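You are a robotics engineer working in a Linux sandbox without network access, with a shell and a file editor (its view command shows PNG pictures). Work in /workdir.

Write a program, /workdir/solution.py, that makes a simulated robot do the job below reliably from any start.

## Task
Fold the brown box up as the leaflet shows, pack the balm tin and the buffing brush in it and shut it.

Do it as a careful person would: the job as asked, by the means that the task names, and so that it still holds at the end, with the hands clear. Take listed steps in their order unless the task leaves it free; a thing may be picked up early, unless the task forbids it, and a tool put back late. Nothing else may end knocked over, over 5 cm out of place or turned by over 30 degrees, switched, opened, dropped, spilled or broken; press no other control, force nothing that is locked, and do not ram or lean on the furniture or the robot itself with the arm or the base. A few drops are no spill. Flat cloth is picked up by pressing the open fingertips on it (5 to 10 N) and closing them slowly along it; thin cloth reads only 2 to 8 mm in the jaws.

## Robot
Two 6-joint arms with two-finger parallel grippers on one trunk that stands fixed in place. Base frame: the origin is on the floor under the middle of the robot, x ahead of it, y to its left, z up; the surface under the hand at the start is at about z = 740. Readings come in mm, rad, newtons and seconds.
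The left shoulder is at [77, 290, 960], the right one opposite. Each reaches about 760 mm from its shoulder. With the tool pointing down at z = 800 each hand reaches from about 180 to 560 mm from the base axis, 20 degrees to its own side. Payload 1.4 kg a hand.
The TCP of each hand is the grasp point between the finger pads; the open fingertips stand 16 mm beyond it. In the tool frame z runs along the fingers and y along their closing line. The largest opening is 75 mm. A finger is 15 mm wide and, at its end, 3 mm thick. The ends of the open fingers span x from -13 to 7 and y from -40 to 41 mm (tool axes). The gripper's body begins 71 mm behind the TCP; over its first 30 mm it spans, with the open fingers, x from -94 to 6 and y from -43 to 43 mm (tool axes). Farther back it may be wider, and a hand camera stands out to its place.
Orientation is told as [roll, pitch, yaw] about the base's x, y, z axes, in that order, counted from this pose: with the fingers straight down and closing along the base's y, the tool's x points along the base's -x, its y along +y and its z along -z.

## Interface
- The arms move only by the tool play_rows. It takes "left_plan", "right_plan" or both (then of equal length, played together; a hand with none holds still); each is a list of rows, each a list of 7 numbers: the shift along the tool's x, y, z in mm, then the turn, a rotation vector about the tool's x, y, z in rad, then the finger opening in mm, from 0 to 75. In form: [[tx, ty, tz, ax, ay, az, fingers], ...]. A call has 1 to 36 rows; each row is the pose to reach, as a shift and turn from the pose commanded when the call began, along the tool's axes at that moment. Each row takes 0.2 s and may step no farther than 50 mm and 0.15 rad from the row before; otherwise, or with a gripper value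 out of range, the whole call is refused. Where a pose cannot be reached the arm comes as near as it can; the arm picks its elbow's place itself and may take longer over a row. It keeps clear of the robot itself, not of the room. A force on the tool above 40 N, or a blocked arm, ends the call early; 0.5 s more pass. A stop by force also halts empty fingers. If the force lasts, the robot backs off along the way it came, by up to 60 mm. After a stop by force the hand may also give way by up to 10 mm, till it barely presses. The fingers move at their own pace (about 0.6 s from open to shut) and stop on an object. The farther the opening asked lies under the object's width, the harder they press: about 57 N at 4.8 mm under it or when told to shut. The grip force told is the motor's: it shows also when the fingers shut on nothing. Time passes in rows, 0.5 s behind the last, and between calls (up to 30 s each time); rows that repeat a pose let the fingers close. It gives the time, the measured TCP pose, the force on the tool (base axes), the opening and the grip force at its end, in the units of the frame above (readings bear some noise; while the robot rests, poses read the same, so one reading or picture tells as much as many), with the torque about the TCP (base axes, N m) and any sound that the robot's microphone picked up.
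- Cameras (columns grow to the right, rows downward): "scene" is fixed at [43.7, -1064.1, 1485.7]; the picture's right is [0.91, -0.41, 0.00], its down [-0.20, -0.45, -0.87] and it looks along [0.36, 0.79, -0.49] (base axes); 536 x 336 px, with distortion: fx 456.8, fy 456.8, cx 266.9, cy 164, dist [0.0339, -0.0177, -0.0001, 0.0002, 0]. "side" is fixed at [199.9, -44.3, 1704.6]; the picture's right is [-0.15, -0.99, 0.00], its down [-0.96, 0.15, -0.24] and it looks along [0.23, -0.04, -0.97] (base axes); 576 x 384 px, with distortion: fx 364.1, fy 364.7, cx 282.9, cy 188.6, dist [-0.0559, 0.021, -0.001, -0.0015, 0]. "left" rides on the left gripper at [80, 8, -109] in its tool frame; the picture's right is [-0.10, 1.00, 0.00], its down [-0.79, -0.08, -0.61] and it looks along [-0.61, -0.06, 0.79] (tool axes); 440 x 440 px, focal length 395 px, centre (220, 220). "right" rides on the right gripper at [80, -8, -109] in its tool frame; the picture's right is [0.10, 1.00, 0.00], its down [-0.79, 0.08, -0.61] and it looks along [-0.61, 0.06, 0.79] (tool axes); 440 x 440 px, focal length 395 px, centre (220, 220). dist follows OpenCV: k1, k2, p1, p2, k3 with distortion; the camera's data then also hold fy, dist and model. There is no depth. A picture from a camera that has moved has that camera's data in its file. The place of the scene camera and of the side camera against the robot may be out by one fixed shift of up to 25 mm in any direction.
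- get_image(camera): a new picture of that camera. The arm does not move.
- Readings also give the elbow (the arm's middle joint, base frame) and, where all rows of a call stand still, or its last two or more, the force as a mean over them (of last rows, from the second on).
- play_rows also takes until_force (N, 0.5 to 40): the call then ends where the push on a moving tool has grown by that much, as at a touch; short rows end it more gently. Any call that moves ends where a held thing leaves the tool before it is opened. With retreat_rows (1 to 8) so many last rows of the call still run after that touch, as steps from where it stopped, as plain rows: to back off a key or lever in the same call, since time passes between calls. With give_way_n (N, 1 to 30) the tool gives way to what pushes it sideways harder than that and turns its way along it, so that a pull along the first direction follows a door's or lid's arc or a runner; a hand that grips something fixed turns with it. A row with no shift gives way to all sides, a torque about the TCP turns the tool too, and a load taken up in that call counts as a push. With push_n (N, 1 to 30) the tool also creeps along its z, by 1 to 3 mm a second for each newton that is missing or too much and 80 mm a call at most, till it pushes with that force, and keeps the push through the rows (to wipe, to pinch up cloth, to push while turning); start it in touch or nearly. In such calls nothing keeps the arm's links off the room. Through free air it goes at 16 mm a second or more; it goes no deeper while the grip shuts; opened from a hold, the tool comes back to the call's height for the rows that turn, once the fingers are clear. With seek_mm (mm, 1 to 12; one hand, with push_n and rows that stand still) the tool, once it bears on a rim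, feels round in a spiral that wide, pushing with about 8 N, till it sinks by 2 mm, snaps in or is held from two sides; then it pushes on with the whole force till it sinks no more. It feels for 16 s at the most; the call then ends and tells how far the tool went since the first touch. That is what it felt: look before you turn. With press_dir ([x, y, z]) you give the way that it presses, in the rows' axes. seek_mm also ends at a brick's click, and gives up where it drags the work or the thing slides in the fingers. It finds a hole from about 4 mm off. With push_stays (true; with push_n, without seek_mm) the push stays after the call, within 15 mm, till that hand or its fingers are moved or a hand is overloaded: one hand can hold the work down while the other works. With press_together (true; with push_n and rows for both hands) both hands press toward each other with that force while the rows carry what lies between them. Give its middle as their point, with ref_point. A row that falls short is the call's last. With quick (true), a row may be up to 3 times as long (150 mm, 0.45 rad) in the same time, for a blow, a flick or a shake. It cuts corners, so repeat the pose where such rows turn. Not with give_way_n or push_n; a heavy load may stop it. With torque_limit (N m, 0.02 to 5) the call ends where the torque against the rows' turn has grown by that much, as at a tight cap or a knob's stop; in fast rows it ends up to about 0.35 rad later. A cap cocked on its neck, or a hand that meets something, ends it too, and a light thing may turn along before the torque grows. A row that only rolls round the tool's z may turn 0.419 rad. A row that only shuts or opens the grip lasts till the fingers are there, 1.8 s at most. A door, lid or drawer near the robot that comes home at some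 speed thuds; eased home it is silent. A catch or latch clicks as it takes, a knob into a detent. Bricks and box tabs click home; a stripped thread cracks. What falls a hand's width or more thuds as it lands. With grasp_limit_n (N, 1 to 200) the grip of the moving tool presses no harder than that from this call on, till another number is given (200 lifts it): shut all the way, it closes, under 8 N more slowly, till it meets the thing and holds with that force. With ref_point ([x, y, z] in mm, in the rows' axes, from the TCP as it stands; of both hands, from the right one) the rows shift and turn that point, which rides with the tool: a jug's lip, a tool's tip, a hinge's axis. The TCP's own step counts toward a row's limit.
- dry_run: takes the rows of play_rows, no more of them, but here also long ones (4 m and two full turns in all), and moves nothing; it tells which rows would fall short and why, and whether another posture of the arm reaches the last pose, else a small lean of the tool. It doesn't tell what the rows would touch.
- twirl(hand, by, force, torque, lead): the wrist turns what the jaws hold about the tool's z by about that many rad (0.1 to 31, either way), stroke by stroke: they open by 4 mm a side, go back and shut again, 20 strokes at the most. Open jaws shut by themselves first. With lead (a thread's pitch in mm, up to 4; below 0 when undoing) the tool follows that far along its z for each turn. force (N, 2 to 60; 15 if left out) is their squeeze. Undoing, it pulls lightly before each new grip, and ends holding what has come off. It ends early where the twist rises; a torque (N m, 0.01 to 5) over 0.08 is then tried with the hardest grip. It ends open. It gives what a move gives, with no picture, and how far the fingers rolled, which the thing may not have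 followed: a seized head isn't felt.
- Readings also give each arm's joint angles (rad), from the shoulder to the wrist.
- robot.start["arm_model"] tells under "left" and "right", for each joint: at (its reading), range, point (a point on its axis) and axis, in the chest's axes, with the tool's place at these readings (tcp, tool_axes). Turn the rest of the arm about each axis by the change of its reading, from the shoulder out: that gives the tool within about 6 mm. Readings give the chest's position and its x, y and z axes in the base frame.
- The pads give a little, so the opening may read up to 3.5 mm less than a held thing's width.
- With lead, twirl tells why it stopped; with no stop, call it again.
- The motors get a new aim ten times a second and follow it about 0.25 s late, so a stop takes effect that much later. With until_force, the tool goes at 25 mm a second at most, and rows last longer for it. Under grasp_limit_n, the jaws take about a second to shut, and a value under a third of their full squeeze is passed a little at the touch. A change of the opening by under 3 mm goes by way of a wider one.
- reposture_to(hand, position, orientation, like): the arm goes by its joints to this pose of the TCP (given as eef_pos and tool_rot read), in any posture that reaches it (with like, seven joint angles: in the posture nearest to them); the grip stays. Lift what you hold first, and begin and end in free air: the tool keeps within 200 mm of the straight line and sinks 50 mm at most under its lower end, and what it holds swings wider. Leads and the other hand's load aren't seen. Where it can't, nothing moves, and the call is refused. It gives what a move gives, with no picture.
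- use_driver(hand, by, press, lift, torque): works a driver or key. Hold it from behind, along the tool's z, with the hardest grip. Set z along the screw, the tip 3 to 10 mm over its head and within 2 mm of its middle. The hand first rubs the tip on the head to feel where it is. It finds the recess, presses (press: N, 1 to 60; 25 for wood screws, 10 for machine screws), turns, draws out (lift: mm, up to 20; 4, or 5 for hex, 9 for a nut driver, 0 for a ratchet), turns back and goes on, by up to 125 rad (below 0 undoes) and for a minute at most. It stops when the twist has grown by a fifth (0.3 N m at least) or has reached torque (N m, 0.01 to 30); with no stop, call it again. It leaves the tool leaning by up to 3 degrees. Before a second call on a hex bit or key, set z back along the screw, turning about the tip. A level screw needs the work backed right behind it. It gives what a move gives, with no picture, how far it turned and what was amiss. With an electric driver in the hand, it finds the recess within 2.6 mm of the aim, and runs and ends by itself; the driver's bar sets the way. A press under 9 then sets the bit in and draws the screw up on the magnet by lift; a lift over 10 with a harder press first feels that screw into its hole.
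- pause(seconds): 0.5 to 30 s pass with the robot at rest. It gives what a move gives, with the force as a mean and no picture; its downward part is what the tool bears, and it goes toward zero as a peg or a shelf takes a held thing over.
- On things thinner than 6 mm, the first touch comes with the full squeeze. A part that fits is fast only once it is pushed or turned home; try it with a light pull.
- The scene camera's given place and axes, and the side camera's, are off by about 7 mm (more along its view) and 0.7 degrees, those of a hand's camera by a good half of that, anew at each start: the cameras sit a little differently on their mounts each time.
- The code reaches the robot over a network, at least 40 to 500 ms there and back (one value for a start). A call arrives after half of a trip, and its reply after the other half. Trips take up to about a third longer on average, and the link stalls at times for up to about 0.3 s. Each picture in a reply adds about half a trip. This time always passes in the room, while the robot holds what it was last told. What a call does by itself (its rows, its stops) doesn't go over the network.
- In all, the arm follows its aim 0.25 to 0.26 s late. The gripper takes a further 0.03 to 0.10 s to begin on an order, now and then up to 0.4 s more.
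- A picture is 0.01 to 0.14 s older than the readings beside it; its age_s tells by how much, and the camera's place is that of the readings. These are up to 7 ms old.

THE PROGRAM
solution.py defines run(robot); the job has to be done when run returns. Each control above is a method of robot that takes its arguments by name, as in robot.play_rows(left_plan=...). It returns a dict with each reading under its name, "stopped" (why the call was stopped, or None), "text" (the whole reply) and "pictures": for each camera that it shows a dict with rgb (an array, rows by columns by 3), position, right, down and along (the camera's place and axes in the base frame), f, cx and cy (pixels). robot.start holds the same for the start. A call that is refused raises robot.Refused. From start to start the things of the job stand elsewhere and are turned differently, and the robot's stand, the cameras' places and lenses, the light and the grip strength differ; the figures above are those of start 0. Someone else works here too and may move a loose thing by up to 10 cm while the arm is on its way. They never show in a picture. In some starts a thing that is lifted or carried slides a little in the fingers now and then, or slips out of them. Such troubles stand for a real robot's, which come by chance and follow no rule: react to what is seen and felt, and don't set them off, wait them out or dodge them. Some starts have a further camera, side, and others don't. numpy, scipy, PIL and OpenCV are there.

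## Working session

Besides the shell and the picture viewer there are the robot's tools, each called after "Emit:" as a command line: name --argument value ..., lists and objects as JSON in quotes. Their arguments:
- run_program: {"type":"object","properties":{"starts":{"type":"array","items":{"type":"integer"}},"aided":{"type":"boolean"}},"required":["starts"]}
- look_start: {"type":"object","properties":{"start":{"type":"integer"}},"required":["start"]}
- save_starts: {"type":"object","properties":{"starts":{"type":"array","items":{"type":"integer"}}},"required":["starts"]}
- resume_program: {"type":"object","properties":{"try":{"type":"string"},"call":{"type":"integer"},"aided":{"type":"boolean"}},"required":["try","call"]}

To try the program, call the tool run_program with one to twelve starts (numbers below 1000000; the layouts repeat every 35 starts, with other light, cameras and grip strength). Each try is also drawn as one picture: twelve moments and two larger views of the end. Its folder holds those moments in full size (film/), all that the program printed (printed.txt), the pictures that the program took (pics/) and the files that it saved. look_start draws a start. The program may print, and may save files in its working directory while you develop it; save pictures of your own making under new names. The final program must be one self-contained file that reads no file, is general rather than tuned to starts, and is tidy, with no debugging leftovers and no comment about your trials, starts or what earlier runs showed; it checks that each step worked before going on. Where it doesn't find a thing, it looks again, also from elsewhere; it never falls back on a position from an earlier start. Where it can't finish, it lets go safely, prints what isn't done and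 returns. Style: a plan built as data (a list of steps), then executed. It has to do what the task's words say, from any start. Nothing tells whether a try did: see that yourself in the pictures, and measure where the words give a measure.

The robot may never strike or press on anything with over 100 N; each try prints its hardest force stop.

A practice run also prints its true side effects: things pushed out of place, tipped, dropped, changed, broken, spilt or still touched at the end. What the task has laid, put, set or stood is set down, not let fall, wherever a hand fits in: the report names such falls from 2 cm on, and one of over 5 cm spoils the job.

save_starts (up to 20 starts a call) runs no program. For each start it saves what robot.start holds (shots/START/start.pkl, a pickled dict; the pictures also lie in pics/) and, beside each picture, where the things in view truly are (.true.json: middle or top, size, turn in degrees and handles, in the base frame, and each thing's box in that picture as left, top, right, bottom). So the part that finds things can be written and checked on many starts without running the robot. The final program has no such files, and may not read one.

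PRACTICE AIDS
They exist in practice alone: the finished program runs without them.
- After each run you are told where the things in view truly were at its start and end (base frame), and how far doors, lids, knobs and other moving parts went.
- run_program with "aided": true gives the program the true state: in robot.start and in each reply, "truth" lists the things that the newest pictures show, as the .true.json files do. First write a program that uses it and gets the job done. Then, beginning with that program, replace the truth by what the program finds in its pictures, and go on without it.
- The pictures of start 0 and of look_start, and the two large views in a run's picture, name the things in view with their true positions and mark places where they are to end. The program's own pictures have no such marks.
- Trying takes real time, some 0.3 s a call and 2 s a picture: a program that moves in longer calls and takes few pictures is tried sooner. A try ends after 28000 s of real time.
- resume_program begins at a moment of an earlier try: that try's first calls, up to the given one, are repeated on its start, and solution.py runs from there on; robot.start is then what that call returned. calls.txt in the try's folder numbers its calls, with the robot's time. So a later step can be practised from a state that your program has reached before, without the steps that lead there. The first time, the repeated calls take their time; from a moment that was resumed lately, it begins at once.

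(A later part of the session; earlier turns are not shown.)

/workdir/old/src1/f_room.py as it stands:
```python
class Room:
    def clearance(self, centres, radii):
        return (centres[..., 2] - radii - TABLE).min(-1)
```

```bash
cd /workdir && cat src/f_room.py src/g_plan.py src/i1_work.py
```

```text
# ---------------------------------------------------------------- the room

CELL = 10.
CELLS = grid(np.arange(0, 1100, CELL), np.arange(-1000, 900, CELL))
LOW_THINGS, TALL_THINGS = 35., 330.


def distance_map(mask):
    """Distance in mm from the marked cells; below zero within them."""
    if not mask.any():
        return np.full(mask.shape, 1000.)
    return np.where(mask, .5 - ndimage.distance_transform_edt(mask), ndimage.distance_transform_edt(~mask) - .5) * CELL


def look_up(table, points):
    index = np.moveaxis((points[..., :2] - CELLS[0, 0]) / CELL, -1, 0)
    return ndimage.map_coordinates(table, index, order=1, mode='nearest')


class Room:
    """Where the table's top is, and what stands on it."""

    def __init__(self, top, low, tall):
        self.top, self.low, self.tall = top, low, tall
        self.from_top, self.from_low, self.from_tall = map(distance_map, (top, low, tall))

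    def with_items(self, items):
        low = self.low.copy()
        for item in items:
            own = item.to_own(np.dstack([CELLS, 0 * CELLS[..., 0]]))
            low |= inside(item.outline(), own, CELL / 2)
        return Room(self.top, low, self.tall)

    def on_top(self, points):
        """How far within the table's edges."""
        return -look_up(self.from_top, points)

    def clearance(self, centres, radii):
        height = centres[..., 2] - TABLE
        rooms = [np.hypot(np.maximum(look_up(distances, centres), 0), np.maximum(height - top, 0))
                 for distances, top in ((self.from_low, LOW_THINGS), (self.from_tall, TALL_THINGS))]
        return (np.minimum(*rooms) - radii).min(-1)

    def fit(self, box, places):
        """By how many mm the box at these places keeps on the table and off other things."""
        cloud = box.cloud()
        cloud = cloud[np.argsort(-cloud[:, 2])]
        cloud = cloud[np.unique(np.round(cloud[:, :2] / 24), axis=0, return_index=True)[1]]
        fit = self.on_top(on_places(places, grid([-65, 65], [-45, 45, 95], [0.]))).min((1, 2, 3))
        near = fit > -40
        points = on_places(places[near], cloud)
        front = np.where(cloud[:, 2] > 15, SLAB_FRONT + 12, 115.)
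        fit[near] = np.minimum.reduce([fit[near], look_up(self.from_low, points).min(-1) - 18,
                                       look_up(self.from_tall, points).min(-1) - 26, (points[..., 0] - front).min(-1)])
        return fit


# ---------------------------------------------------------------- choosing hands, postures and the box's place

ENOUGH = .2     # of scores: 0 is at some limit, 1 is well clear of all
HOVER = 50.     # from this height a hand comes down to hold the card


class Move:
    """One way for a hand to do its part: key waypoints, the points that need table under them, and details."""

    def __init__(self, how, keys, cost=0., feet=((0, 0),), limit=1.):
        self.how, self.keys, self.cost, self.limit = how, keys, cost, limit
        self.feet = np.array([vec(*foot[:2], 0) for foot in feet])


def clear_moves(hand, moves, cloud, margin=2.):
    """The moves whose hand keeps off the table and off the points, the fingers' ends aside."""
    tree = cKDTree(np.vstack([cloud[cloud[:, 2] > 2 * CARD], -999 * UP]))
    kept = []
    for move in moves:
        centres, radii = (np.array(part) for part in zip(*(key.balls(hand) for key in move.keys)))
        if ((centres[..., 2] - radii)[:, :-2].min() > margin
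                and (tree.query(centres, distance_upper_bound=60)[0] - radii).min() > margin):
            kept.append(move)
    return kept


class Moves:
    """A hand's moves for one purpose, rated together for many places of the thing they belong to."""

    def __init__(self, arm, moves):
        self.arm, self.hand, self.moves = arm, arm.name, moves
        self.tips = np.array([[key.tip for key in move.keys] for move in moves])
        self.axes = np.array([[key.axes for key in move.keys] for move in moves])
        self.feet = np.array([move.feet for move in moves])
        self.costs, self.limits = np.array([(move.cost, move.limit) for move in moves]).T
        self.gap = max(key.gap for key in moves[0].keys)

    def balls(self):
        balls = tool_balls(self.hand, self.gap)
        return self.tips[:, :, None] + (balls[:, :3] - TIP) @ np.swapaxes(self.axes, -1, -2), balls[:, 3]

    def rate(self, room, places):
        """Scores [place, move] and postures [place, move, key, 6]."""
        tips, axes = on_places(places, self.tips), about(2, places[:, 2, None, None]) @ self.axes
        readings = rough_readings(self.hand, self.arm.cal, tips, axes)
        scores = np.minimum.reduce([(joint_room(readings).min(-1) - .01) / .24,
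                                    np.nan_to_num(readings[..., 2].min(-1) - Q_LOW[2] - .1) / .55,
                                    room.on_top(on_places(places, self.feet)).min(-1) / 25,
                                    np.broadcast_to(self.limits, tips.shape[:2])])
        reached = scores > 0
        q = np.full(readings.shape, np.nan)
        if reached.any():
            q[reached] = solve_tip(self.hand, tips[reached], axes[reached])
            q = np.where(np.isnan(q), readings, q)
            centres, radii, points = arm_balls(self.hand, q[reached], self.gap)
            wrist = (centres[..., :ARM_BALLS, 2] - radii[:ARM_BALLS]).min(-1) - TABLE - 20
            clearance = np.minimum.reduce([body_room(centres, radii, points) + 6, wrist,
                                           room.clearance(centres, radii) - 2])
            scores[reached] = np.minimum(scores[reached], clearance.min(-1) / 25)
        return scores, q


class Choice:
    def __init__(self, score, value, arm=None, move=None, aids=()):
        self.score, self.value, self.arm, self.move, self.aids = score, value, arm, move, aids


class Team:
    """The moves of the working hand and, for each duty of the other, its moves and the keys during which it lasts."""

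    def __init__(self, arm, helper, moves, duties=()):
        self.usable = bool(moves) and all(aids for aids, _ in duties)
        if not self.usable:
            return
        self.work = Moves(arm, moves)
        self.duties = []
        centres, radii = self.work.balls()
        for aids, during in duties:
            aid = Moves(helper, aids)
            aid_centres, aid_radii = aid.balls()
            apart = [np.minimum(mutual_room(aid_centres[:, 0], aid_radii, own.reshape(-1, 3), np.tile(radii, len(own))),
                                mutual_room(aid_centres[:, -1, None], aid_radii, own[[0, -1]], radii).min(1))
                     for own in centres[:, during]]
            self.duties.append((aid, during, self.apart_score(np.array(apart))))

    @staticmethod
    def apart_score(clearance):
        return np.minimum((clearance - 4) / 24, 1)

    def choices(self, room, places, tries):
        """The best choice for each place."""
        scores, q = self.work.rate(room, places)
        best = [Choice(-1., -1.)] * len(places)
        hopeful = np.flatnonzero(scores.max(1) > 0)
        if not len(hopeful):
            return best
        rated = [aid.rate(room, places[hopeful]) for aid, _, _ in self.duties]
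        for row, place in enumerate(hopeful):
            pairs = [np.minimum(apart, aid_scores[row]) for (_, _, apart), (aid_scores, _) in zip(self.duties, rated)]
            values = np.minimum.reduce([scores[place]] + [pair.max(1) for pair in pairs]) - self.work.costs
            for move in np.argsort(-values)[:tries]:
                if values[move] <= max(best[place].value, -.3):
                    break
                score, cost, aids = scores[place, move], self.work.costs[move], []
                for (aid, during, _), pair, (_, aid_q) in zip(self.duties, pairs, rated):
                    few = np.argsort(aid.costs - pair[move])[:3 * tries]
                    own = arm_balls(self.work.hand, q[place, move, during], self.work.gap)
                    others = arm_balls(aid.hand, aid_q[row, few][:, [0, -1], None], aid.gap)
                    apart = np.nan_to_num(mutual_room(*own[:2], *others[:2]), nan=-99)
                    apart = np.minimum(apart[:, 0].min(1), apart[:, 1, [0, -1]].min(1))
                    both = np.minimum(pair[move, few], self.apart_score(apart))
                    pick = np.argmax(both - aid.costs[few])
                    score, cost = min(score, both[pick]), cost + aid.costs[few[pick]]
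                    aids.append(aid.moves[few[pick]])
                if score > 0 and score - cost > best[place].value:
                    best[place] = Choice(score, score - cost, self.work.arm, self.work.moves[move], aids)
        return best


def best_choices(teams, room, places, tries=2):
    options = [[Choice(-1., -1.)] * len(places)] + [team.choices(room, places, tries) for team in teams if team.usable]
    return [max(choices, key=lambda choice: choice.value) for choices in zip(*options)]


class Routes:
    """The cheapest ways to slide the box, grip by grip, from where it is to all places of a lattice."""

    STRIDE, TURNS, REGRIP = 25., 36, 500.

    def __init__(self, room, box, handles):
        self.room, self.box = room, box
        x, y, yaw = box.place
        xs, ys = x + self.STRIDE * np.arange(-20, 21), y + self.STRIDE * np.arange(-36, 37)
        xs, ys = xs[(xs > min(200, x - 1)) & (xs < max(700, x + 1))], ys[abs(ys) < max(500, abs(y) + 1)]
        lattice = grid(xs, ys, yaw + 2 * np.pi * np.arange(self.TURNS) / self.TURNS)
        places = lattice.reshape(-1, 3)
        fit = np.concatenate([room.fit(box, part) for part in np.array_split(places, 20)])
        start = np.argmin(norm(places - box.place))
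        self.least_fit = min(fit[start] - 3, 0)
        free = fit >= self.least_fit
        self.places, self.fit = places[free], fit[free]
        index = np.where(free, np.cumsum(free) - 1, -1)
        self.start, count = index[start], len(self.places)
        index = index.reshape(lattice.shape[:3])
        index = np.pad(index, ((1, 1), (1, 1), (0, 0)), constant_values=-1)
        shifts = list(itertools.product((1, 0, -1), repeat=3))[:13]
        a, b = np.tile(index.ravel(), 13), np.concatenate([np.roll(index, shift, (0, 1, 2)).ravel() for shift in shifts])
        a, b, length = (part[(a >= 0) & (b >= 0)] for part in (a, b, np.repeat(norm(shifts), index.size)))
        length *= self.STRIDE * (1 + np.maximum(15 - self.fit[b], 0) / 8)
        self.layers, edges = [None], [(a[:0], a[:0], length[:0])]
        for arm, move, can_take in handles:
            scores = Moves(arm, [move]).rate(room, self.places)[0][:, 0]
            layer = count * len(self.layers)
            self.layers.append((arm, move))
            both = (scores[a] > ENOUGH) & (scores[b] > ENOUGH)
            edges.append((layer + a[both], layer + b[both], (length * (2 - scores[b]))[both]))
            spots = np.flatnonzero(scores > .5)
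            spots = np.r_[spots[spots != self.start], [self.start] * bool(can_take)].astype(int)
            edges.append((spots, layer + spots, np.full(len(spots), self.REGRIP * (.5 + move.cost))))
        tails, heads, weights = (np.concatenate(part) for part in zip(*edges))
        graph = csr_matrix((weights, (tails, heads)), (count * len(self.layers),) * 2)
        costs, self.previous = dijkstra(graph, False, self.start, return_predecessors=True)
        self.costs = costs[:count]

    def first_leg(self, goal):
        """The arm, the move and the places of the first grip on the way to the goal."""
        nodes = [goal]
        while nodes[0] != self.start:
            nodes.insert(0, self.previous[nodes[0]])
        layers, spots = np.divmod(nodes[1:], len(self.places))
        arm, move = self.layers[layers[0]]
        places = self.places[spots[:np.argmax(layers == 0)]]
        places[:, 2] = self.box.place[2] + np.unwrap(places[:, 2] - self.box.place[2])
        return arm, move, self.straightened(Moves(arm, [move]), places)

    def straightened(self, moves, places):
        for last in range(len(places) - 1, 0, -1):
            line = np.linspace(places[0], places[last], 2 * last + 1)
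            if last == 1 or (self.room.fit(self.box, line).min() >= min(self.room.fit(self.box, places).min(), 10)
                             and moves.rate(self.room, line)[0].min() > 2 * ENOUGH):
                return np.vstack([line[:-1], self.straightened(moves, places[last:])])
        return places


# ---------------------------------------------------------------- through free air

HOLD_FORCE = 24.
PARKED = vec(-1.5, -.05, 1.68, 1.3, np.pi / 2, 0)     # swung outwards, with the hand well above the table


class Workplace:
    """The arms, what is known of the things around them, and the ways between these."""

    def __init__(self, robot):
        self.link = Link(robot)
        self.arms = {name: Arm(self.link, name) for name in SIDE}
        self.items = {'brush': Item('brush', (104, 36, 29)), 'tin': Item('tin', (53, 53, 25))}
        self.bench = self.box = None
        self.mapped, self.failures = False, 0
        self.parked, self.busy = set(), set()
        self.dice = np.random.default_rng(0)

    def other(self, arm):
        return self.arms['left' if arm.name == 'right' else 'right']

    def loose_items(self):
        return [item for item in self.items.values() if item.place is not None and not item.packed]

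    def room(self, without=None):
        return self.bench.with_items([item for item in self.loose_items() if item is not without])

    def cloud(self, box=None, without=()):
        """Points on the card and on what is packed, in the box's axes."""
        return np.vstack([(box or self.box).cloud(without)] + [
            self.box.to_own(item.to_world(item.cloud())) + CARD * UP for item in self.items.values() if item.packed])

    def set_box(self, box):
        """The box has moved, and what is packed with it."""
        for item in self.items.values():
            if item.packed:
                spot = box.to_world(self.box.to_own(item.origin))
                item.place = vec(*spot[:2], item.place[2] + box.place[2] - self.box.place[2])
        self.box = box

    def clearances(self, arm, gap, other_q, load=None):
        """A function that tells, for postures of an arm, how far it is from things, from the robot's body and from
        the other arm, and where its fingers are. A load is given as points in tool axes."""
        room, other = self.room(), self.other(arm)
        card = cKDTree(self.box.to_world(self.cloud()) if self.box else [0 * UP])
        rival = arm_balls(other.name, other_q, round(other.gap))[:2]

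        def clearances(q):
            centres, radii, points = arm_balls(arm.name, q, gap)
            body, tips = body_room(centres, radii, points), centres[:, -1]
            if load is not None:
                tcp, axes = chain(arm.name, q)[:2]
                centres = np.concatenate([centres, tcp[:, None] + load @ np.swapaxes(axes, 1, 2)], 1)
                radii = np.r_[radii, np.full(len(load), 3.)]
            things = np.minimum(np.minimum(card.query(centres)[0] - 2, centres[..., 2] - TABLE) - radii,
                                room.clearance(centres, radii)[:, None]).min(1)
            return np.c_[things, body, mutual_room(centres, radii, *rival)], tips

        return clearances

    def free_path(self, arm, goal, gap, other_q, load=None):
        """Postures that lead a hand to the goal over whatever lies between."""
        start, clearances = arm.q, self.clearances(arm, round(max(gap, arm.gap)), other_q, load)
        ends, end_tips = clearances(np.array([start, goal]))
        lifts = sorted(itertools.product((0, 30, 60, 100, 150, 210), (0, 50, 100, -50, -100)),
                       key=lambda lift: lift[0] + 1.5 * abs(lift[1]))
        for up, out in lifts if ends[1, 2] > 0 else ():
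            high = [raised(start, up, out), raised(goal, up, out)]
            for vias in (high[:1], high[1:], high) if up or out else ([],):
                postures = [start, *vias, goal]
                if vias and joint_room(np.array(vias)).min() < 0:
                    continue
                found, tips = clearances(np.vstack([np.linspace(a, b, int(np.abs(b - a).max() / .05) + 2)
                                                    for a, b in zip(postures, postures[1:])]))
                away = norm(tips[:, None] - end_tips)[..., None]
                if (found >= np.minimum((ends - 3 + away * vec(.2, 0, .06)).min(1), vec(22, 0, 14))).all():
                    return postures
        return None

    def travel(self, arm, way, load=None, **options):
        self.go(arm, arm.posture(way), way.gap, load, **options)

    def go(self, arm, goal, gap=75., load=None, **options):
        other = self.other(arm)
        postures = self.free_path(arm, goal, gap, other.q, load)
        if postures:
            self.parked.discard(arm.name)
            arm.swing(postures, gap, **options)
            arm.settle()
        elif other.name in self.busy | self.parked:
            raise Trouble(f'there is no free way for the {arm.name} hand')
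        else:
            self.park(other, keep=arm)
            self.go(arm, goal, gap, load, **options)

    def bring_both(self, arm, way, other_way):
        """Takes both hands to waypoints at the box, in an order that leaves the second a free way."""
        turns = [(arm, way.on(self.box)), (self.other(arm), other_way.on(self.box))]
        self.park(turns[1][0])
        if not self.free_path(turns[1][0], turns[1][0].posture(turns[1][1]), other_way.gap, arm.posture(turns[0][1])):
            self.park(arm)
            turns.reverse()
        for hand, goal in turns:
            self.travel(hand, goal)
            self.busy.add(hand.name)

    def park(self, arm, keep=None):
        if arm.name not in self.parked:
            busy = set(self.busy)
            self.busy |= {keep.name} if keep else set()
            try:
                self.go(arm, PARKED)
            finally:
                self.busy = busy
            self.parked.add(arm.name)

    def free_hands(self):
        """Lets go of everything and lifts both hands clear."""
        for arm in self.arms.values():
            try:
                if arm.now().tip[2] < TABLE + 120:
                    arm.grip(min(75., arm.gap + 25), grasp_limit_n=200)
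                    arm.rise(70)
            except Trouble as trouble:
                print(f'While letting go, {trouble}.')
        self.busy.clear()
```

```bash
cd /workdir && cat src/i2_look.py src/i3_job.py
```

```text
# ---------------------------------------------------------------- looking

SURVEY_VIEWS = 10


def spread_out(postures, start, count):
    """So many postures that differ as much as possible, in the order of a short round."""
    weights = vec(1.5, 1.5, 1.5, 1, 1.3, .6)
    picked = []
    for _ in range(min(count, len(postures))):
        picked.append(postures[np.argmax(norm((postures[:, None] - (picked or [start])) * weights).min(1))])
    order = [start]
    while picked:
        order.append(picked.pop(np.argmin(abs(np.array(picked) - order[-1]).max(1))))
    return order[1:]


class Watcher(Workplace):
    """Finds the things with the scene camera and the cameras on the hands."""

    def __init__(self, robot):
        super().__init__(robot)
        self.scene_twist = np.zeros(6)
        self.hand_views = {}
        for name, arm in self.arms.items():
            view = View(name, robot.start['pictures'].get(name) or self.link.picture(name)).posed(*arm.mount)
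            view.hide(tool_balls(name, 75)[:, :3], tool_balls(name, 75)[:, 3])
            self.hand_views[name] = view

    def view(self, camera, picture=None):
        view = View(camera, picture or self.link.picture(camera))
        if camera in self.arms:
            view.q = self.arms[camera].posture_behind(view.position, view.axes)
            view = self.corrected(view)
        else:
            view = view.nudged(self.scene_twist)
        for arm in self.arms.values():
            centres, radii = arm.balls()
            view.hide(centres, radii + (0 if camera == arm.name else 10))
        return view.weigh(self.bench if self.mapped else None, self.loose_items())

    def corrected(self, view):
        """A hand camera's view with the pose that the calibration gives it."""
        arm = self.arms[view.camera]
        return view.posed(*arm.true_camera(view.q, arm.cal))

    def expected_views(self, arm, postures):
        return [self.hand_views[arm.name].posed(*arm.true_camera(q, arm.cal)) for q in postures]

    def outlooks(self, arm, targets, count=2500):
        """Postures, clear of everything, in which the hand's camera looks down at one of the target points."""
        lean, azimuth, roll, distance = self.dice.uniform([0, 0, 0, 270], [.9, 2 * np.pi, 2 * np.pi, 380], (count, 4)).T
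        axes = about(2, azimuth) @ about(1, lean) @ about(2, roll) @ HAND_DOWN
        sight = axes @ arm.mount[1] @ unit(vec(0, -.25, 1))
        q = solve(arm.name, self.dice.choice(targets, count) - sight * distance[:, None] - axes @ arm.mount[0], axes)
        q = q[(joint_room(q) > .12) & (sight[:, 2] < -.65)]
        return q[(self.clearances(arm, 75, self.other(arm).q)(q)[0] > vec(45, 15, 45)).all(1)]

    def view_from(self, arm, postures):
        """The view from the first of the postures that the hand can get to, in a list; empty if there is none."""
        for q in postures[:4]:
            if self.free_path(arm, q, 75., self.other(arm).q):
                self.go(arm, q)
                return [self.view(arm.name)]
        return []

    def overview(self, arm, cells, count):
        """Views from one hand that together show as many of these points as they can."""
        self.park(self.other(arm))
        postures, views = self.outlooks(arm, cells)[:80], []
        expected = self.expected_views(arm, postures)
        shown = np.array([view.at(view.seen, view.project(cells)) * view.scale(cells).clip(0, .8) for view in expected])
        for _ in range(count * bool(expected)):
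            order = np.argsort(-shown.sum(1))
            views += self.view_from(arm, postures[order])
            shown = np.maximum(shown - shown[order[0]], 0)
        return views

    def search_around(self):
        """Views of the whole reach from both hands, and then from the scene camera with the arms out of its way."""
        cells = grid(np.arange(200, 720, 30.), np.arange(-600, 601, 30.), [TABLE]).reshape(-1, 3)
        views = [view for arm in self.arms.values()
                 for view in self.overview(arm, cells[SIDE[arm.name] * cells[:, 1] > -150], 2)]
        for arm in self.arms.values():
            self.park(arm)
        return views + [self.view('scene')]

    def keep_before(self, point):
        """Until the bench is mapped, the hands stay this side of a point."""
        beyond = (CELLS[..., 0] > point[0]) | (CELLS @ unit(point) > norm(point))
        self.bench = Room(np.ones(beyond.shape, bool), ~beyond, beyond)

    def find_blank(self, views):
        for _ in range(3):
            blank = Box((0, 0, 0))
            fits = [Fit(views, best_place(views, box, 20, 8, 10)[0], (30, 30, 10), {},
                        [(10, 10 if view.camera == 'scene' else 40) for view in views]).run((12, 8, 5, 3))
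                    for box in likely_places(views, blank, 3)]
            fit = max(fits, key=Fit.merit, default=None)
            if fit and fit.merit() > 70 and fit.convincing(.2):
                return fit.box()
            views = self.search_around()
        raise Trouble('the flat box is nowhere to be seen')

    def survey(self):
        """Finds the blank, calibrates the cameras and the arms on it, maps the bench and finds the items."""
        self.keep_before(vec(520, 1))
        self.box = self.find_blank([self.view('scene', self.link.robot.start['pictures'].get('scene'))])
        for _ in range(4):
            self.keep_before(self.box.place[:2] + 80 * unit(self.box.place[:2]))
            first, views = self.box, []
            for arm in self.arms.values():
                self.park(self.other(arm))
                for q in spread_out(self.outlooks(arm, self.box.to_world(self.box.cloud())), arm.q, SURVEY_VIEWS):
                    views += self.view_from(arm, [q])
            self.park(arm)
            scene = self.view('scene')
            self.box = self.find_blank([scene])
            if norm((self.box.place - first.place)[:2]) < 5 and abs(wrap(self.box.place[2] - first.place[2])) < .03:
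                break
        self.calibrate(views, scene)
        views = [self.corrected(view) for view in views] + self.search_around()
        self.map_bench(views)

    def calibrate(self, views, scene):
        sightings = [Sighting(view, best_place([view], self.box, 60, 8, 10)[0], (14, 9, 5, 3)) for view in views]
        box = calibrate(self.arms, sightings, self.box)
        self.box = calibrate(self.arms, [Sighting(self.corrected(view), box, (6, 4, 2)) for view in views], box)
        self.scene_twist = Fit([scene], self.box, [1e-3] * 3, {}, [(14, 12)]).run((35, 25, 14, 8, 4, 3)).twist(0)[:6]

    def map_bench(self, views):
        things = [self.box.to_world(self.box.cloud())]
        self.bench = map_room(views, things)
        self.find_items(views)
        self.bench = map_room(views, things + [item.to_world(item.cloud()) for item in self.loose_items()])
        self.mapped = True

    # ------------------------------------------------------------ keeping track

    def find_items(self, views):
        """Follows the loose items, and looks for those that are lost. An item that is hidden is left where it was."""
        for item in self.items.values():
            if not item.packed:
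                place, match = find_item(views, item, self.box, self.bench, item.place)
                if match > .62:
                    item.place = place
                elif item.place is not None and bare_bench(views, item):
                    item.place = None

    def find_lost_items(self):
        for _ in range(3):
            if any(item.place is None for item in self.items.values()):
                self.find_items(self.search_around())
        for item in self.items.values():
            if item.place is None:
                raise Trouble(f'the {item.name} is nowhere to be seen')

    def vantages(self, arm, watched):
        """Postures for looking at the box; first those that show its place and the watched creases best."""
        postures = self.outlooks(arm, self.box.to_world(self.box.cloud()))[:40]
        room, doubts = self.room(), []
        for view in self.expected_views(arm, postures):
            fit = Fit([view], self.box, (10, 10, 5), dict.fromkeys(watched, 10.), [(1, 3)]).expect(room)
            doubts.append(np.log(fit.doubts()[:fit.own] + .3) @ np.r_[1, 1, 1, [2] * len(watched)])
        return postures[np.argsort(doubts + .3 * abs(postures - arm.q).max(1))]

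    @staticmethod
    def fitted(views, box, watched, scanned):
        """The fit of a box that lies about as given. The scanned creases may be at any angle."""
        spreads = [(1.5, 1.5) if view.camera == 'scene' else (1, 3) for view in views]
        box = Fit(views, box, (15, 15, 8), {}, spreads).run((12, 8, 5), watched).box()
        box = scan_creases(views, box, scanned, 150.)
        angles = {name: 10. if name in (*watched, *scanned) else 1.5 for name in CREASES}
        return Fit(views, box, (4, 4, 2), angles, spreads).run((8, 5, 2.5))

    def locate(self, views, watched=(), everywhere=False):
        """The best fit of the box in the views: where it was, or else wherever it has got to."""
        fits = [self.fitted(views, self.box, watched, watched)]
        if not fits[0].convincing(.06):
            boxes = [best_place(views, self.box, 120, 32, 15)[0]]
            if everywhere:
                boxes += [best_place(views, box, 20, 8, 10)[0] for box in likely_places(views, self.box, 3)]
            fits += [self.fitted(views, box, watched, OUTER_CREASES if everywhere else watched)
                     for box in boxes + [self.box] * everywhere]
        return max(fits, key=lambda fit: fit.merit() + 8 * (fit is fits[0]))

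    def look(self, watched=()):
        """Sees where the box and the items are now, and how far the watched creases are bent."""
        arms = sorted(self.arms.values(), key=lambda arm: (arm.name in self.parked,
                                                           norm(shoulder(arm.name) - self.box.origin)))
        views = []
        for attempt, arm in enumerate([arms[0], *arms]):
            self.park(self.other(arm))
            views = views[:-1] + self.view_from(arm, self.vantages(arm, watched)) + [self.view('scene')]
            fit = self.locate(views, watched, attempt > 0)
            if fit.convincing(.15):
                break
        else:
            if not fit.convincing(.4):
                raise Trouble('the box cannot be made out any more')
        self.set_box(fit.box().relaxed())
        self.find_items(views)

    def glance(self, arm):
        """With the hand just before the box: sees that the box is still there, and just where."""
        views = [self.view(arm.name), self.view('scene')]
        fit = self.locate(views)
        if fit.convincing(.25):
            shift = norm((fit.box().to_world(self.box.cloud()) - self.box.to_world(self.box.cloud()))).max()
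            self.set_box(self.box.at(fit.box().place))
            if shift > 14:
                raise Trouble('the box has moved')
        before = {item: item.origin for item in self.loose_items()}
        self.find_items(views)
        if any(item.place is None or norm(item.origin - origin) > 20 for item, origin in before.items()):
            raise Trouble('an item has moved')

    def glance_at(self, arm, item):
        """With the hand over an item: sees that the item is still there, and just where."""
        place, match = find_item([self.view(arm.name)], item, self.box, self.bench, item.place, 40)
        if match < .6:
            raise Trouble(f'the {item.name} is not where it was')
        item.place = vec(*place[:2], item.place[2] + (0 if item.round else wrap(2 * (place[2] - item.place[2])) / 2))


# ---------------------------------------------------------------- at the box

class Job(Watcher):
    def follow(self, arm, ways, step=30., **options):
        arm.follow([way.on(self.box) for way in ways], step, **options)

    def approach(self, arm, way):
        """Goes to a waypoint just before the box, and sees from there that the box is where it was."""
        self.travel(arm, way.on(self.box))
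        self.glance(arm)

    def approach_holding(self, arm, way, holding):
        """As approach, while the other hand holds the card down."""
        self.bring_both(arm, way, holding.moved(HOVER * UP))
        self.other(arm).land(holding.on(self.box), HOLD_FORCE)
        self.glance(arm)

    def close_in(self, arm, grip):
        """From before a panel's edge, grips it."""
        _, near, astride = grip.open_ways(self.box)
        self.follow(arm, [near.back(6)], step=8)
        arm.settle()
        arm.track([near.on(self.box), astride.on(self.box)], step=6, most=5)
        shut = grip.way(self.box, grip.lowest(self.box))
        self.follow(arm, blended([astride, shut])[::3] + [shut] * 4)
        if abs(arm.gap - CARD) > 2.1:
            raise Trouble(f'the fingers missed the {grip.name}')

    def bend(self, arm, grip, angle):
        now = grip.lowest(self.box)
        self.follow(arm, [grip.way(self.box, a) for a in np.linspace(now, angle, int(abs(angle - now) / 6) + 2)])
        self.box = self.box.bent(creases(grip.name, angle))

    def let_go(self, arm, grip):
        arm.grip(30)
        self.follow(arm, [grip.way(self.box, gap=30., off=40)], step=12)
        arm.settle()

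    # ------------------------------------------------------------ bringing the box within reach

    def handles(self, room):
        """The grips by which the box can be slid, each with the way to take it where the box is, if there is one."""
        for name, arm in itertools.product(SIDES, self.arms.values()):
            if self.box.bend(name) < LIFTED:
                continue
            upright = self.box if self.box.bend(name) > 70 else self.box.bent({name: 90})
            cloud = self.cloud(without=[name])
            for pitch in (0, 22, -22, 42, -42):
                grips = edge_grips(self.box, name, [pitch], [0])
                for alike in grips[:len(grips) // 2], grips[len(grips) // 2:]:
                    keys = alike[0].open_ways(upright)[::2]
                    takes = [move.how for move in clear_moves(
                        arm.name, [Move(grip, grip.open_ways(self.box) + keys) for grip in alike], cloud)
                        if Moves(arm, [move]).rate(room, self.box.place[None])[0].max() > ENOUGH]
                    for move in clear_moves(arm.name, [Move((takes + alike)[0], keys, abs(pitch) * .005)], cloud):
                        yield arm, move, bool(takes)

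    def destination(self, routes, room, chains):
        """Of the places that the box can be slid to, a near one that suits a next step, and those after it."""
        spots = np.flatnonzero(np.isfinite(routes.costs) & (routes.fit > min(8, routes.fit.max() - 10)))
        spots = self.dice.permutation(spots[spots != routes.start])[:2400]
        spots = spots[np.argsort(routes.costs[spots])]
        steps = [step for chain in chains for step in chain]
        teams = {step: step.teams(self) for step in steps}
        merits = np.full(len(spots), -np.inf)
        for first in (chain[0] for chain in chains):
            for part in np.array_split(np.arange(len(spots)), len(spots) // 150 + 1):
                choices = best_choices(teams[first], room, routes.places[spots[part]])
                merits[part] = [choice.value if choice.score > 1.5 * ENOUGH else -np.inf for choice in choices]
                if (merits > .75).sum() > 60:
                    break
            if np.isfinite(merits).any():
                break
        else:
            raise Trouble(f'there is no place on the table from which to {steps[0].title}')
        merits -= routes.costs[spots] / 4000
        few = np.argsort(-merits)[:80]
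        for step in steps:
            if step is not first:
                merits[few] += [.4 * max(choice.value, 0)
                                for choice in best_choices(teams[step], room, routes.places[spots[few]])]
        return spots[few[np.argmax(merits[few])]]

    def slide(self, chains):
        """Slides the box, with one grip, towards a place that suits the steps."""
        room = self.room()
        routes = Routes(room, self.box, self.handles(room))
        arm, move, places = routes.first_leg(self.destination(routes, room, chains))
        grip = move.how
        self.park(self.other(arm))
        self.approach(arm, grip.open_ways(self.box)[0])
        self.close_in(arm, grip)
        resting = self.box.bend(grip.name)
        if resting <= 70:
            self.bend(arm, grip, 90)
        way = grip.way(self.box)
        places[0] = self.box.place
        arm.follow([way.on(self.box.at(place)) for place in places], step=16, carrying=True)
        self.set_box(self.box.at(places[-1]))
        self.let_go(arm, grip)
        self.box = self.box.bent({grip.name: max(resting, rest_after(85))})

    # ------------------------------------------------------------ working through the plan

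    def complete(self, chains):
        """Does the chains of steps, each in its own order, and looks after every step."""
        tries = collections.Counter()
        while True:
            pending = [steps for steps in ([step for step in chain if not step.done(self)] for chain in chains)
                       if steps]
            if not pending:
                return
            options = [(best_choices(chain[0].teams(self), self.room(), self.box.place[None], 8)[0], chain[0])
                       for chain in pending]
            choice, step = max(options, key=lambda option: option[0].value)
            here = choice.score > ENOUGH and (choice.value > step.picky or tries['slide'] > 1)
            tries[step if here else 'slide'] += 1
            if tries[step] > 7 or tries['slide'] > 8:
                raise Trouble(f'it did not manage to {step.title}')
            try:
                if here:
                    tries['slide'] = 0
                    self.park(self.other(choice.arm))
                    step.run(self, choice.arm, choice.move.how, *(aid.how for aid in choice.aids))
                    self.busy.clear()
                else:
                    self.slide(pending)
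                self.failures = 0
            except Trouble as trouble:
                self.failures += 1
                print(f'While about to {step.title}: {trouble}.')
                self.free_hands()
            self.look(step.watched if here else [name for name in SIDES if 0 < self.box.bend(name) <= 70])
```

```bash
cd /workdir && cat src/j_steps.py
```

```text
# ---------------------------------------------------------------- the steps

LIFTED = 17.        # degrees: from here on a finger fits under a panel
EARS_SPLAY = -13.   # degrees: the blank bends the ears outwards when their side is folded far over
SETTING_TIME = 8.   # seconds that a crease needs to take its set
BASE_SPOTS = ((0, 0), (50, 35), (-50, 35), (50, -30), (-50, -30), (0, 45))
LID_SPOTS = ((0, 180), (55, 220), (-55, 220))


def holding_moves(job, arm, spots, boxes):
    """Moves that hold the card down on one of the spots, clear of the box in all these shapes."""
    moves = [Move(way, [way, way.moved(HOVER * UP)], tilt * .003, [way.tip])
             for way, tilt in pressing_ways(spots, CARD)]
    return clear_moves(arm.name, moves, np.vstack([job.cloud(box) for box in boxes]), 4.)


class Step:
    """A step tells whether it is done, lists the ways in which the hands can do it, and runs one of them."""

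    title, watched = '', ()
    picky = .1      # a choice must be worth this much, or the box is moved first

    def teams(self, job):
        """After a failure, chance gets a say in which way is tried next."""
        teams = []
        for arm in job.arms.values():
            moves, *duties = self.moves(job, arm)
            for move in moves + [aid for aids, _ in sum(duties, []) for aid in aids]:
                move.cost += job.dice.uniform(0, .3 * job.failures)
            teams.append(Team(arm, job.other(arm), moves, *duties))
        return teams


class Lift(Step):
    picky = -1.
    SQUEEZE = 7.    # newtons: a harder one slips off the edge

    def __init__(self, name, least=LIFTED):
        self.name, self.least = name, least
        self.title, self.watched = f'lift the {name} off the table', tuple(creases(name, 0))

    def done(self, job):
        return job.box.bend(self.name) >= self.least

    def moves(self, job, arm):
        moves = []
        for pitch, flip, along in itertools.product(PITCHES, FLIPS, (0, 20, -20)):
            pinch = Pinch(self.name, pitch, flip, along)
            start, end = pinch.start(0), pinch.rolled(25, pinch.top)
            keys = [start.moved(35 * UP), start, end.moved(gap=60), end.moved(40 * UP, 75)]
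            moves.append(Move(pinch, keys, abs(pitch) * .014 + abs(along) * .002,
                              [start.tip + side * 38 * pinch.out for side in (-1, 1)]))
        return clear_moves(arm.name, moves, job.cloud(without=[self.name]), 0.),

    def run(self, job, arm, pinch):
        begun_at = max(job.box.bend(self.name), 0.)
        start = pinch.start(begun_at)
        job.approach(arm, start.moved(35 * UP))
        arm.land(start.on(job.box), 11)
        arm.grip(65, 2)
        arm.grip(65, 6, **arm.downward(HOLD_FORCE))
        c, s = cos_sin(begun_at)
        anchor = arm.gap + 1 - pinch.length * c - 1.5 * s
        slack = start.tip - pinch.way(anchor, arm.gap, -2.6, 0).tip
        job.follow(arm, [pinch.rolled(anchor, angle, begun_at).moved(slack, force=-6 * UP - 2 * pinch.out)
                         for angle in [begun_at, *np.arange(begun_at, pinch.top + 1, 3)]],
                   grasp_limit_n=self.SQUEEZE, **arm.downward(HOLD_FORCE))
        job.link.wait(SETTING_TIME)
        arm.grip(min(arm.gap + 20, 75.), grasp_limit_n=200)
        arm.rise(40)
        job.box = job.box.bent(creases(self.name, 22))


class Fold(Step):
    """Bends a panel well past upright, so that it springs back to about upright."""

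    def __init__(self, name, top, least):
        self.name, self.top, self.least = name, top, least
        self.ears = [ear for ear, panel in PANELS.items() if panel.parent == name and 'ear' in ear]
        self.title, self.watched = f'fold the {name}', (name, *self.ears)

    def done(self, job):
        return job.box.bend(self.name) >= self.least

    def keys(self, box, grip):
        return (grip.open_ways(box)[::2] + [grip.way(box, a) for a in np.linspace(grip.lowest(box), self.top, 4)[1:]]
                + [grip.way(box, rest_after(self.top), 30., 40)])

    def moves(self, job, arm):
        panel = PANELS[self.name]
        moves = [Move(grip, self.keys(job.box, grip), grip.cost, [panel.hinge, panel.hinge - 80 * panel.outward])
                 for grip in edge_grips(job.box, self.name, PITCHES, (0, 18, -18))]
        return clear_moves(arm.name, moves, job.cloud(without=[self.name])),

    def run(self, job, arm, grip, holding=None):
        if holding:
            job.approach_holding(arm, grip.open_ways(job.box)[0], holding)
        else:
            job.approach(arm, grip.open_ways(job.box)[0])
        job.close_in(arm, grip)
        job.bend(arm, grip, self.top)
        job.link.wait(SETTING_TIME)
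        job.bend(arm, grip, rest_after(self.top))
        job.let_go(arm, grip)
        job.box = job.box.bent({ear: EARS_SPLAY for ear in self.ears if job.box.bend(ear) < 20})
        if holding:
            job.other(arm).rise(HOVER)


class FoldEar(Fold):
    def moves(self, job, arm):
        moves = []
        for pitch, flip in itertools.product((0, 14, -14), FLIPS):
            grip = EarGrip(job.box, self.name, pitch, flip)
            moves.append(Move(grip, self.keys(job.box, grip), abs(pitch) * .015))
        spots = BASE_SPOTS + LID_SPOTS + ((0, 95), (45, -100), (-45, -100))
        return moves, [(holding_moves(job, job.other(arm), spots, [job.box]), slice(None))]


class RollOver(Step):
    title, watched = 'roll the front wall over', ('front wall', 'wall top', 'inner wall')
    ROLLED = {'front wall': 89, 'wall top': 78, 'inner wall': 101}

    def done(self, job):
        return job.box.bend('front wall') > 78 and job.box.bend('inner wall') > 155

    def moves(self, job, arm):
        shapes = [job.box, job.box.bent({'front wall': 88, 'wall top': 60, 'inner wall': 40})]
        moves = []
        for pitch, flip, along in itertools.product(PITCHES[:5], FLIPS, (0, 15, -15)):
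            ways = roll_over_ways(job.box, pitch, flip, along)
            keys = [ways[0].moved(35 * UP), *ways[::2], ways[-1].moved(65 * UP)]
            moves.append(Move(ways, keys, abs(pitch) * .008 + abs(along) * .005, [(0, -95)]))
        return moves, [(holding_moves(job, job.other(arm), BASE_SPOTS, shapes), slice(None))]

    def run(self, job, arm, ways, holding):
        job.approach_holding(arm, ways[0].moved(35 * UP), holding)
        job.follow(arm, [ways[0].moved(10 * UP)], step=10)
        arm.settle()
        arm.track([ways[0].on(job.box)] * 2, 5)
        job.follow(arm, blended(ways), step=6)
        arm.track([ways[-1].on(job.box)] * 2, 4, 5)
        foot = Way(ways[-1].tip * vec(1, 0, 1) - 68 * EY, ways[-1].axes, 6.)
        job.follow(arm, blended([ways[-1], foot]) + [foot] * 3)
        if arm.gap > 12:
            raise Trouble('the inner wall did not go down')
        job.follow(arm, [foot.moved(height * UP, 12.) for height in (1, 3, 13, 13)], step=6)
        job.box = job.box.bent(self.ROLLED)
        arm.grip(7.6, 4)
        arm.grip(7.6, 12, **arm.downward(28))
        arm.unload()
        arm.grip(26)
        arm.rise(80)
        job.other(arm).rise(HOVER)


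class ClickTabs(Step):
    title, watched = 'press the tabs home', RollOver.watched

    def done(self, job):
        return job.link.clicks >= 2

    def moves(self, job, arm):
        moves = []
        for tilt, flip, along in itertools.product((0, 12, -12, 25, -25), FLIPS, (0, 8, -8)):
            way = on_front_wall(tilt, flip, along)
            moves.append(Move(way, [way.moved(35 * UP), way], abs(tilt) * .012 + abs(along) * .01,
                              [(-60, -70), (60, -70)]))
        return moves,

    def run(self, job, arm, way):
        job.approach(arm, way.moved(35 * UP))
        arm.land(way.on(job.box), 20)
        if not self.done(job):
            arm.grip(way.gap, 8, **arm.downward(30))
        arm.rise(50)


class RaiseLid(Step):
    """Creases the back wall by lifting the lid at a wing; a finger then fits under the lid."""

    title, watched = 'raise the lid and the back wall', ('back wall', 'lid')
    TOP = 70.

    def done(self, job):
        return job.box.bend('back wall') >= 22

    def shapes(self, box):
        return [box.bent({'back wall': angle, 'lid': box.bend('lid')})
                for angle in np.linspace(box.bend('back wall'), self.TOP, 13)]

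    def moves(self, job, arm):
        shapes, moves = self.shapes(job.box), []
        for name, pitch, flip in itertools.product(WINGS, PITCHES, FLIPS):
            grip = Grip(job.box, name, pitch, flip)
            if clear_moves(arm.name, [Move(grip, grip.open_ways(job.box))], job.cloud(without=[name])):
                keys = grip.open_ways(job.box)[::2] + [grip.way(box) for box in shapes[4::4]]
                moves.append(Move(grip, keys + [grip.way(shapes[7], gap=30., off=40)], 0., [(80, 200), (-80, 200)]))
        return moves, [(holding_moves(job, job.other(arm), BASE_SPOTS, shapes[::6]), slice(None))]

    def run(self, job, arm, grip, holding):
        job.approach_holding(arm, grip.open_ways(job.box)[0], holding)
        job.close_in(arm, grip)
        shapes = self.shapes(job.box)
        job.follow(arm, [grip.way(box) for box in shapes], step=12)
        job.link.wait(SETTING_TIME)
        rest = [box for box in shapes if box.bend('back wall') >= rest_after(self.TOP) - 4]
        job.follow(arm, [grip.way(box) for box in rest[::-1]], step=12)
        job.box = rest[0]
        job.let_go(arm, grip)
        job.other(arm).rise(HOVER)


class Pack(Step):
    CARRY_HEIGHT = 62.

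    def __init__(self, name):
        self.name, self.title = name, f'pack the {name}'

    def done(self, job):
        return job.items[self.name].packed

    @staticmethod
    def grasps(item):
        """Ways to hold the item, in its own axes."""
        for tilt, flip in itertools.product((0, 15, -15, 30, -30, 42, -42, 54, -54), FLIPS):
            axes = across_box(tilt, flip)
            if not item.round or flip == 1:
                yield Way(vec(0, 0, 19) + 10 * axes[:, 2], axes, 75.), tilt

    @staticmethod
    def picks(job, arm, item, grasp):
        """The score and the turn of the best way to pick the item up. A block turns into line as the fingers shut."""
        turns = np.arange(0, 360, 15) if item.round else vec(0, 12, -12, 24, -24, 34, -34)
        places = item.place + np.outer(np.radians(turns), UP)
        scores = Moves(arm, [Move(None, [grasp.moved(Pack.CARRY_HEIGHT * UP), grasp])]).rate(
            job.room(without=item), places)[0][:, 0]
        card = job.box.to_world(job.cloud())
        centres, radii = grasp.balls(arm.name)
        scores = np.minimum(scores, (cKDTree(card).query(on_places(places, centres))[0] - radii).min(1) / 12)
        best = np.argmax(scores - (0 if item.round else .008 * abs(turns)))
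        return scores[best], np.radians(turns[best])

    @staticmethod
    def spots(job, item):
        """Places for the item in the box, with the room that it has there."""
        if item.round:
            places = grid([-36, 36], [-20, -6, 8], np.radians(np.arange(0, 360, 30))).reshape(-1, 3)
        else:
            places = np.array([(x, y, np.radians(yaw + half)) for half in (0, 180) for x, y, yaw in (
                (44, 4, 90), (-44, 4, 90), (38, 4, 75), (-38, 4, 75), (38, 4, 105), (-38, 4, 105), (0, 37, 0))])
        cloud = job.cloud()
        others = cKDTree(cloud[cloud[:, 2] > 3 * CARD, :2])
        rooms = others.query(on_places(places, np.vstack([item.outline(), item.outline() / 2]))[..., :2])[0].min(1)
        return [(place, room) for place, room in zip(places, rooms) if room > 7]

    def moves(self, job, arm):
        item, moves = job.items[self.name], []
        spots = self.spots(job, item)
        for grasp, tilt in self.grasps(item):
            score = self.picks(job, arm, item, grasp)[0]
            for place, room in spots if score > 0 else ():
                down = grasp.on(item.at(place)).moved((CARD - TABLE) * UP, item.size[1] + 12)
                moves.append(Move((grasp, place, down), [down.moved(self.CARRY_HEIGHT * UP), down],
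                                  abs(tilt) * .005 + max(15 - room, 0) * .02, limit=score))
        return clear_moves(arm.name, moves, job.cloud(), 3.),

    def run(self, job, arm, how):
        item, (grasp, place, down) = job.items[self.name], how
        item.place = item.place + UP * self.picks(job, arm, item, grasp)[1]
        job.travel(arm, grasp.moved(self.CARRY_HEIGHT * UP).on(item))
        job.glance_at(arm, item)
        arm.follow([grasp.moved(32 * UP).on(item)], step=15)
        arm.settle()
        arm.follow([grasp.on(item)], step=8)
        arm.grip(0)
        if abs(arm.gap - item.size[1]) > 6:
            raise Trouble(f'the fingers missed the {item.name}')
        load = (item.cloud() - grasp.tip) @ grasp.axes + TIP
        arm.follow([grasp.moved(self.CARRY_HEIGHT * UP, 0.).on(item)], step=15, carrying=True)
        item.place = None
        job.travel(arm, down.moved(self.CARRY_HEIGHT * UP, 0.).on(job.box), load, carrying=True)
        job.follow(arm, [down.moved(48 * UP, 0.)], step=8, carrying=True)
        arm.settle()
        job.follow(arm, [down.moved(8 * UP, 0.), down.moved(-UP, 0., -3 * UP)], step=6, carrying=True)
        arm.grip(down.gap)
        arm.rise(self.CARRY_HEIGHT)
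        item.place = vec(*job.box.to_world(place * vec(1, 1, 0))[:2], job.box.place[2] + place[2])
        item.packed = True


class Shut(Step):
    """One hand holds the front wall down while the other brings the lid over; it then tucks the flap in."""

    title, watched = 'shut the lid', ('back wall', 'lid', 'flap')
    HELD, SHUT = {'back wall': 90, 'lid': LID_HELD}, {'back wall': 88, 'lid': 93, 'flap': 87}

    def done(self, job):
        lid = job.box.bend('back wall') + job.box.bend('lid')
        return lid > 175 and job.box.bend('flap') > 70

    def moves(self, job, arm):
        moves = []
        for pitch, flip, along, tilt in itertools.product(PITCHES[:5], FLIPS, (0, 25, -25), (32, 42)):
            ways = lid_raising_ways(job.box, across_box(pitch, flip, -tilt), along)
            moves.append(Move(ways, [ways[0].moved(50 * UP), ways[1], ways[3], ways[6], ways[-1]],
                              abs(pitch) * .008 + abs(along) * .004 + (tilt - 32) * .01, [(80, 180), (-80, 180)]))
        holds, tucks = [], []
        for tilt, (pitch, gap) in itertools.product((30, 40), ((0, 75.), (14, 0.), (-14, 0.), (28, 0.), (-28, 0.))):
            way = on_front_wall(tilt, 1, 0, pitch, gap)
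            holds.append(Move(way, [way, way.back(HOVER)], bool(pitch) * .1 + abs(pitch) * .005))
        for pitch, flip, along in itertools.product(PITCHES[:5], FLIPS, (0, 15, -15)):
            ways = tucking_ways(job.box, pitch, flip, along)
            tucks.append(Move(ways, [ways[0], ways[2], ways[5], ways[-1]], abs(pitch) * .008 + abs(along) * .004))
        return (clear_moves(arm.name, moves, job.cloud(without=['back wall'])),
                [(holds, slice(None)), (tucks, slice(-1, None))])

    def run(self, job, arm, ways, holding, tuck):
        helper = job.other(arm)
        job.bring_both(arm, ways[0].moved(50 * UP), holding.back(HOVER))
        job.glance(helper)
        helper.land(holding.on(job.box), 14)
        job.follow(arm, ways[:1], step=12)
        arm.settle()
        job.follow(arm, blended(ways), step=8)
        arm.track([ways[-1].on(job.box)] * 2, 4)
        job.box = job.box.bent(self.HELD)
        helper.unload()
        job.follow(helper, [holding.moved(12 * UP), holding.back(HOVER).moved(-20 * EY)], step=10)
        helper.settle()
        job.approach(helper, tuck[0])
        job.follow(helper, tuck[1:2], step=10)
        helper.settle()
        helper.track([way.on(job.box) for way in tuck[1:-2]], 5, 14)
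        job.follow(helper, blended(tuck[-3:]), step=4)
        helper.grip(tuck[-1].gap, 10, **helper.downward(10))
        job.link.wait(3 * SETTING_TIME)
        job.box = job.box.bent(self.SHUT)
        arm.unload()
        job.follow(arm, [ways[-1].moved(15 * EY), ways[-1].moved(vec(0, 30, 70))], step=10)
        arm.settle()
        helper.rise(70)


# The leaflet's order. Each stage holds chains of steps; the chains of one stage may be done in any order.
PLAN = [
    ('the sides are folded up', [[Lift(name), Fold(name, 150, 80)] for name in SIDES]),
    ('the ears are folded in',
     [[FoldEar(f'{side} front ear', 148, 72)] for side in ('right', 'left')]
     + [[FoldEar(f'{side} back ear', 160, 84)] for side in ('right', 'left')]),
    ('the front wall is rolled over', [[Lift('inner wall', 14), RollOver(), ClickTabs()]]),
    ('the lid\'s wings are folded up', [[Lift(name), Fold(name, 150, 82)] for name in WINGS]),
    ('the lid\'s flap is folded up', [[Lift('flap'), Fold('flap', 115, 58), RaiseLid()]]),
    ('the tin and the brush are packed', [[Pack('tin'), Pack('brush')]]),
    ('the lid is shut', [[Shut()]])]
```

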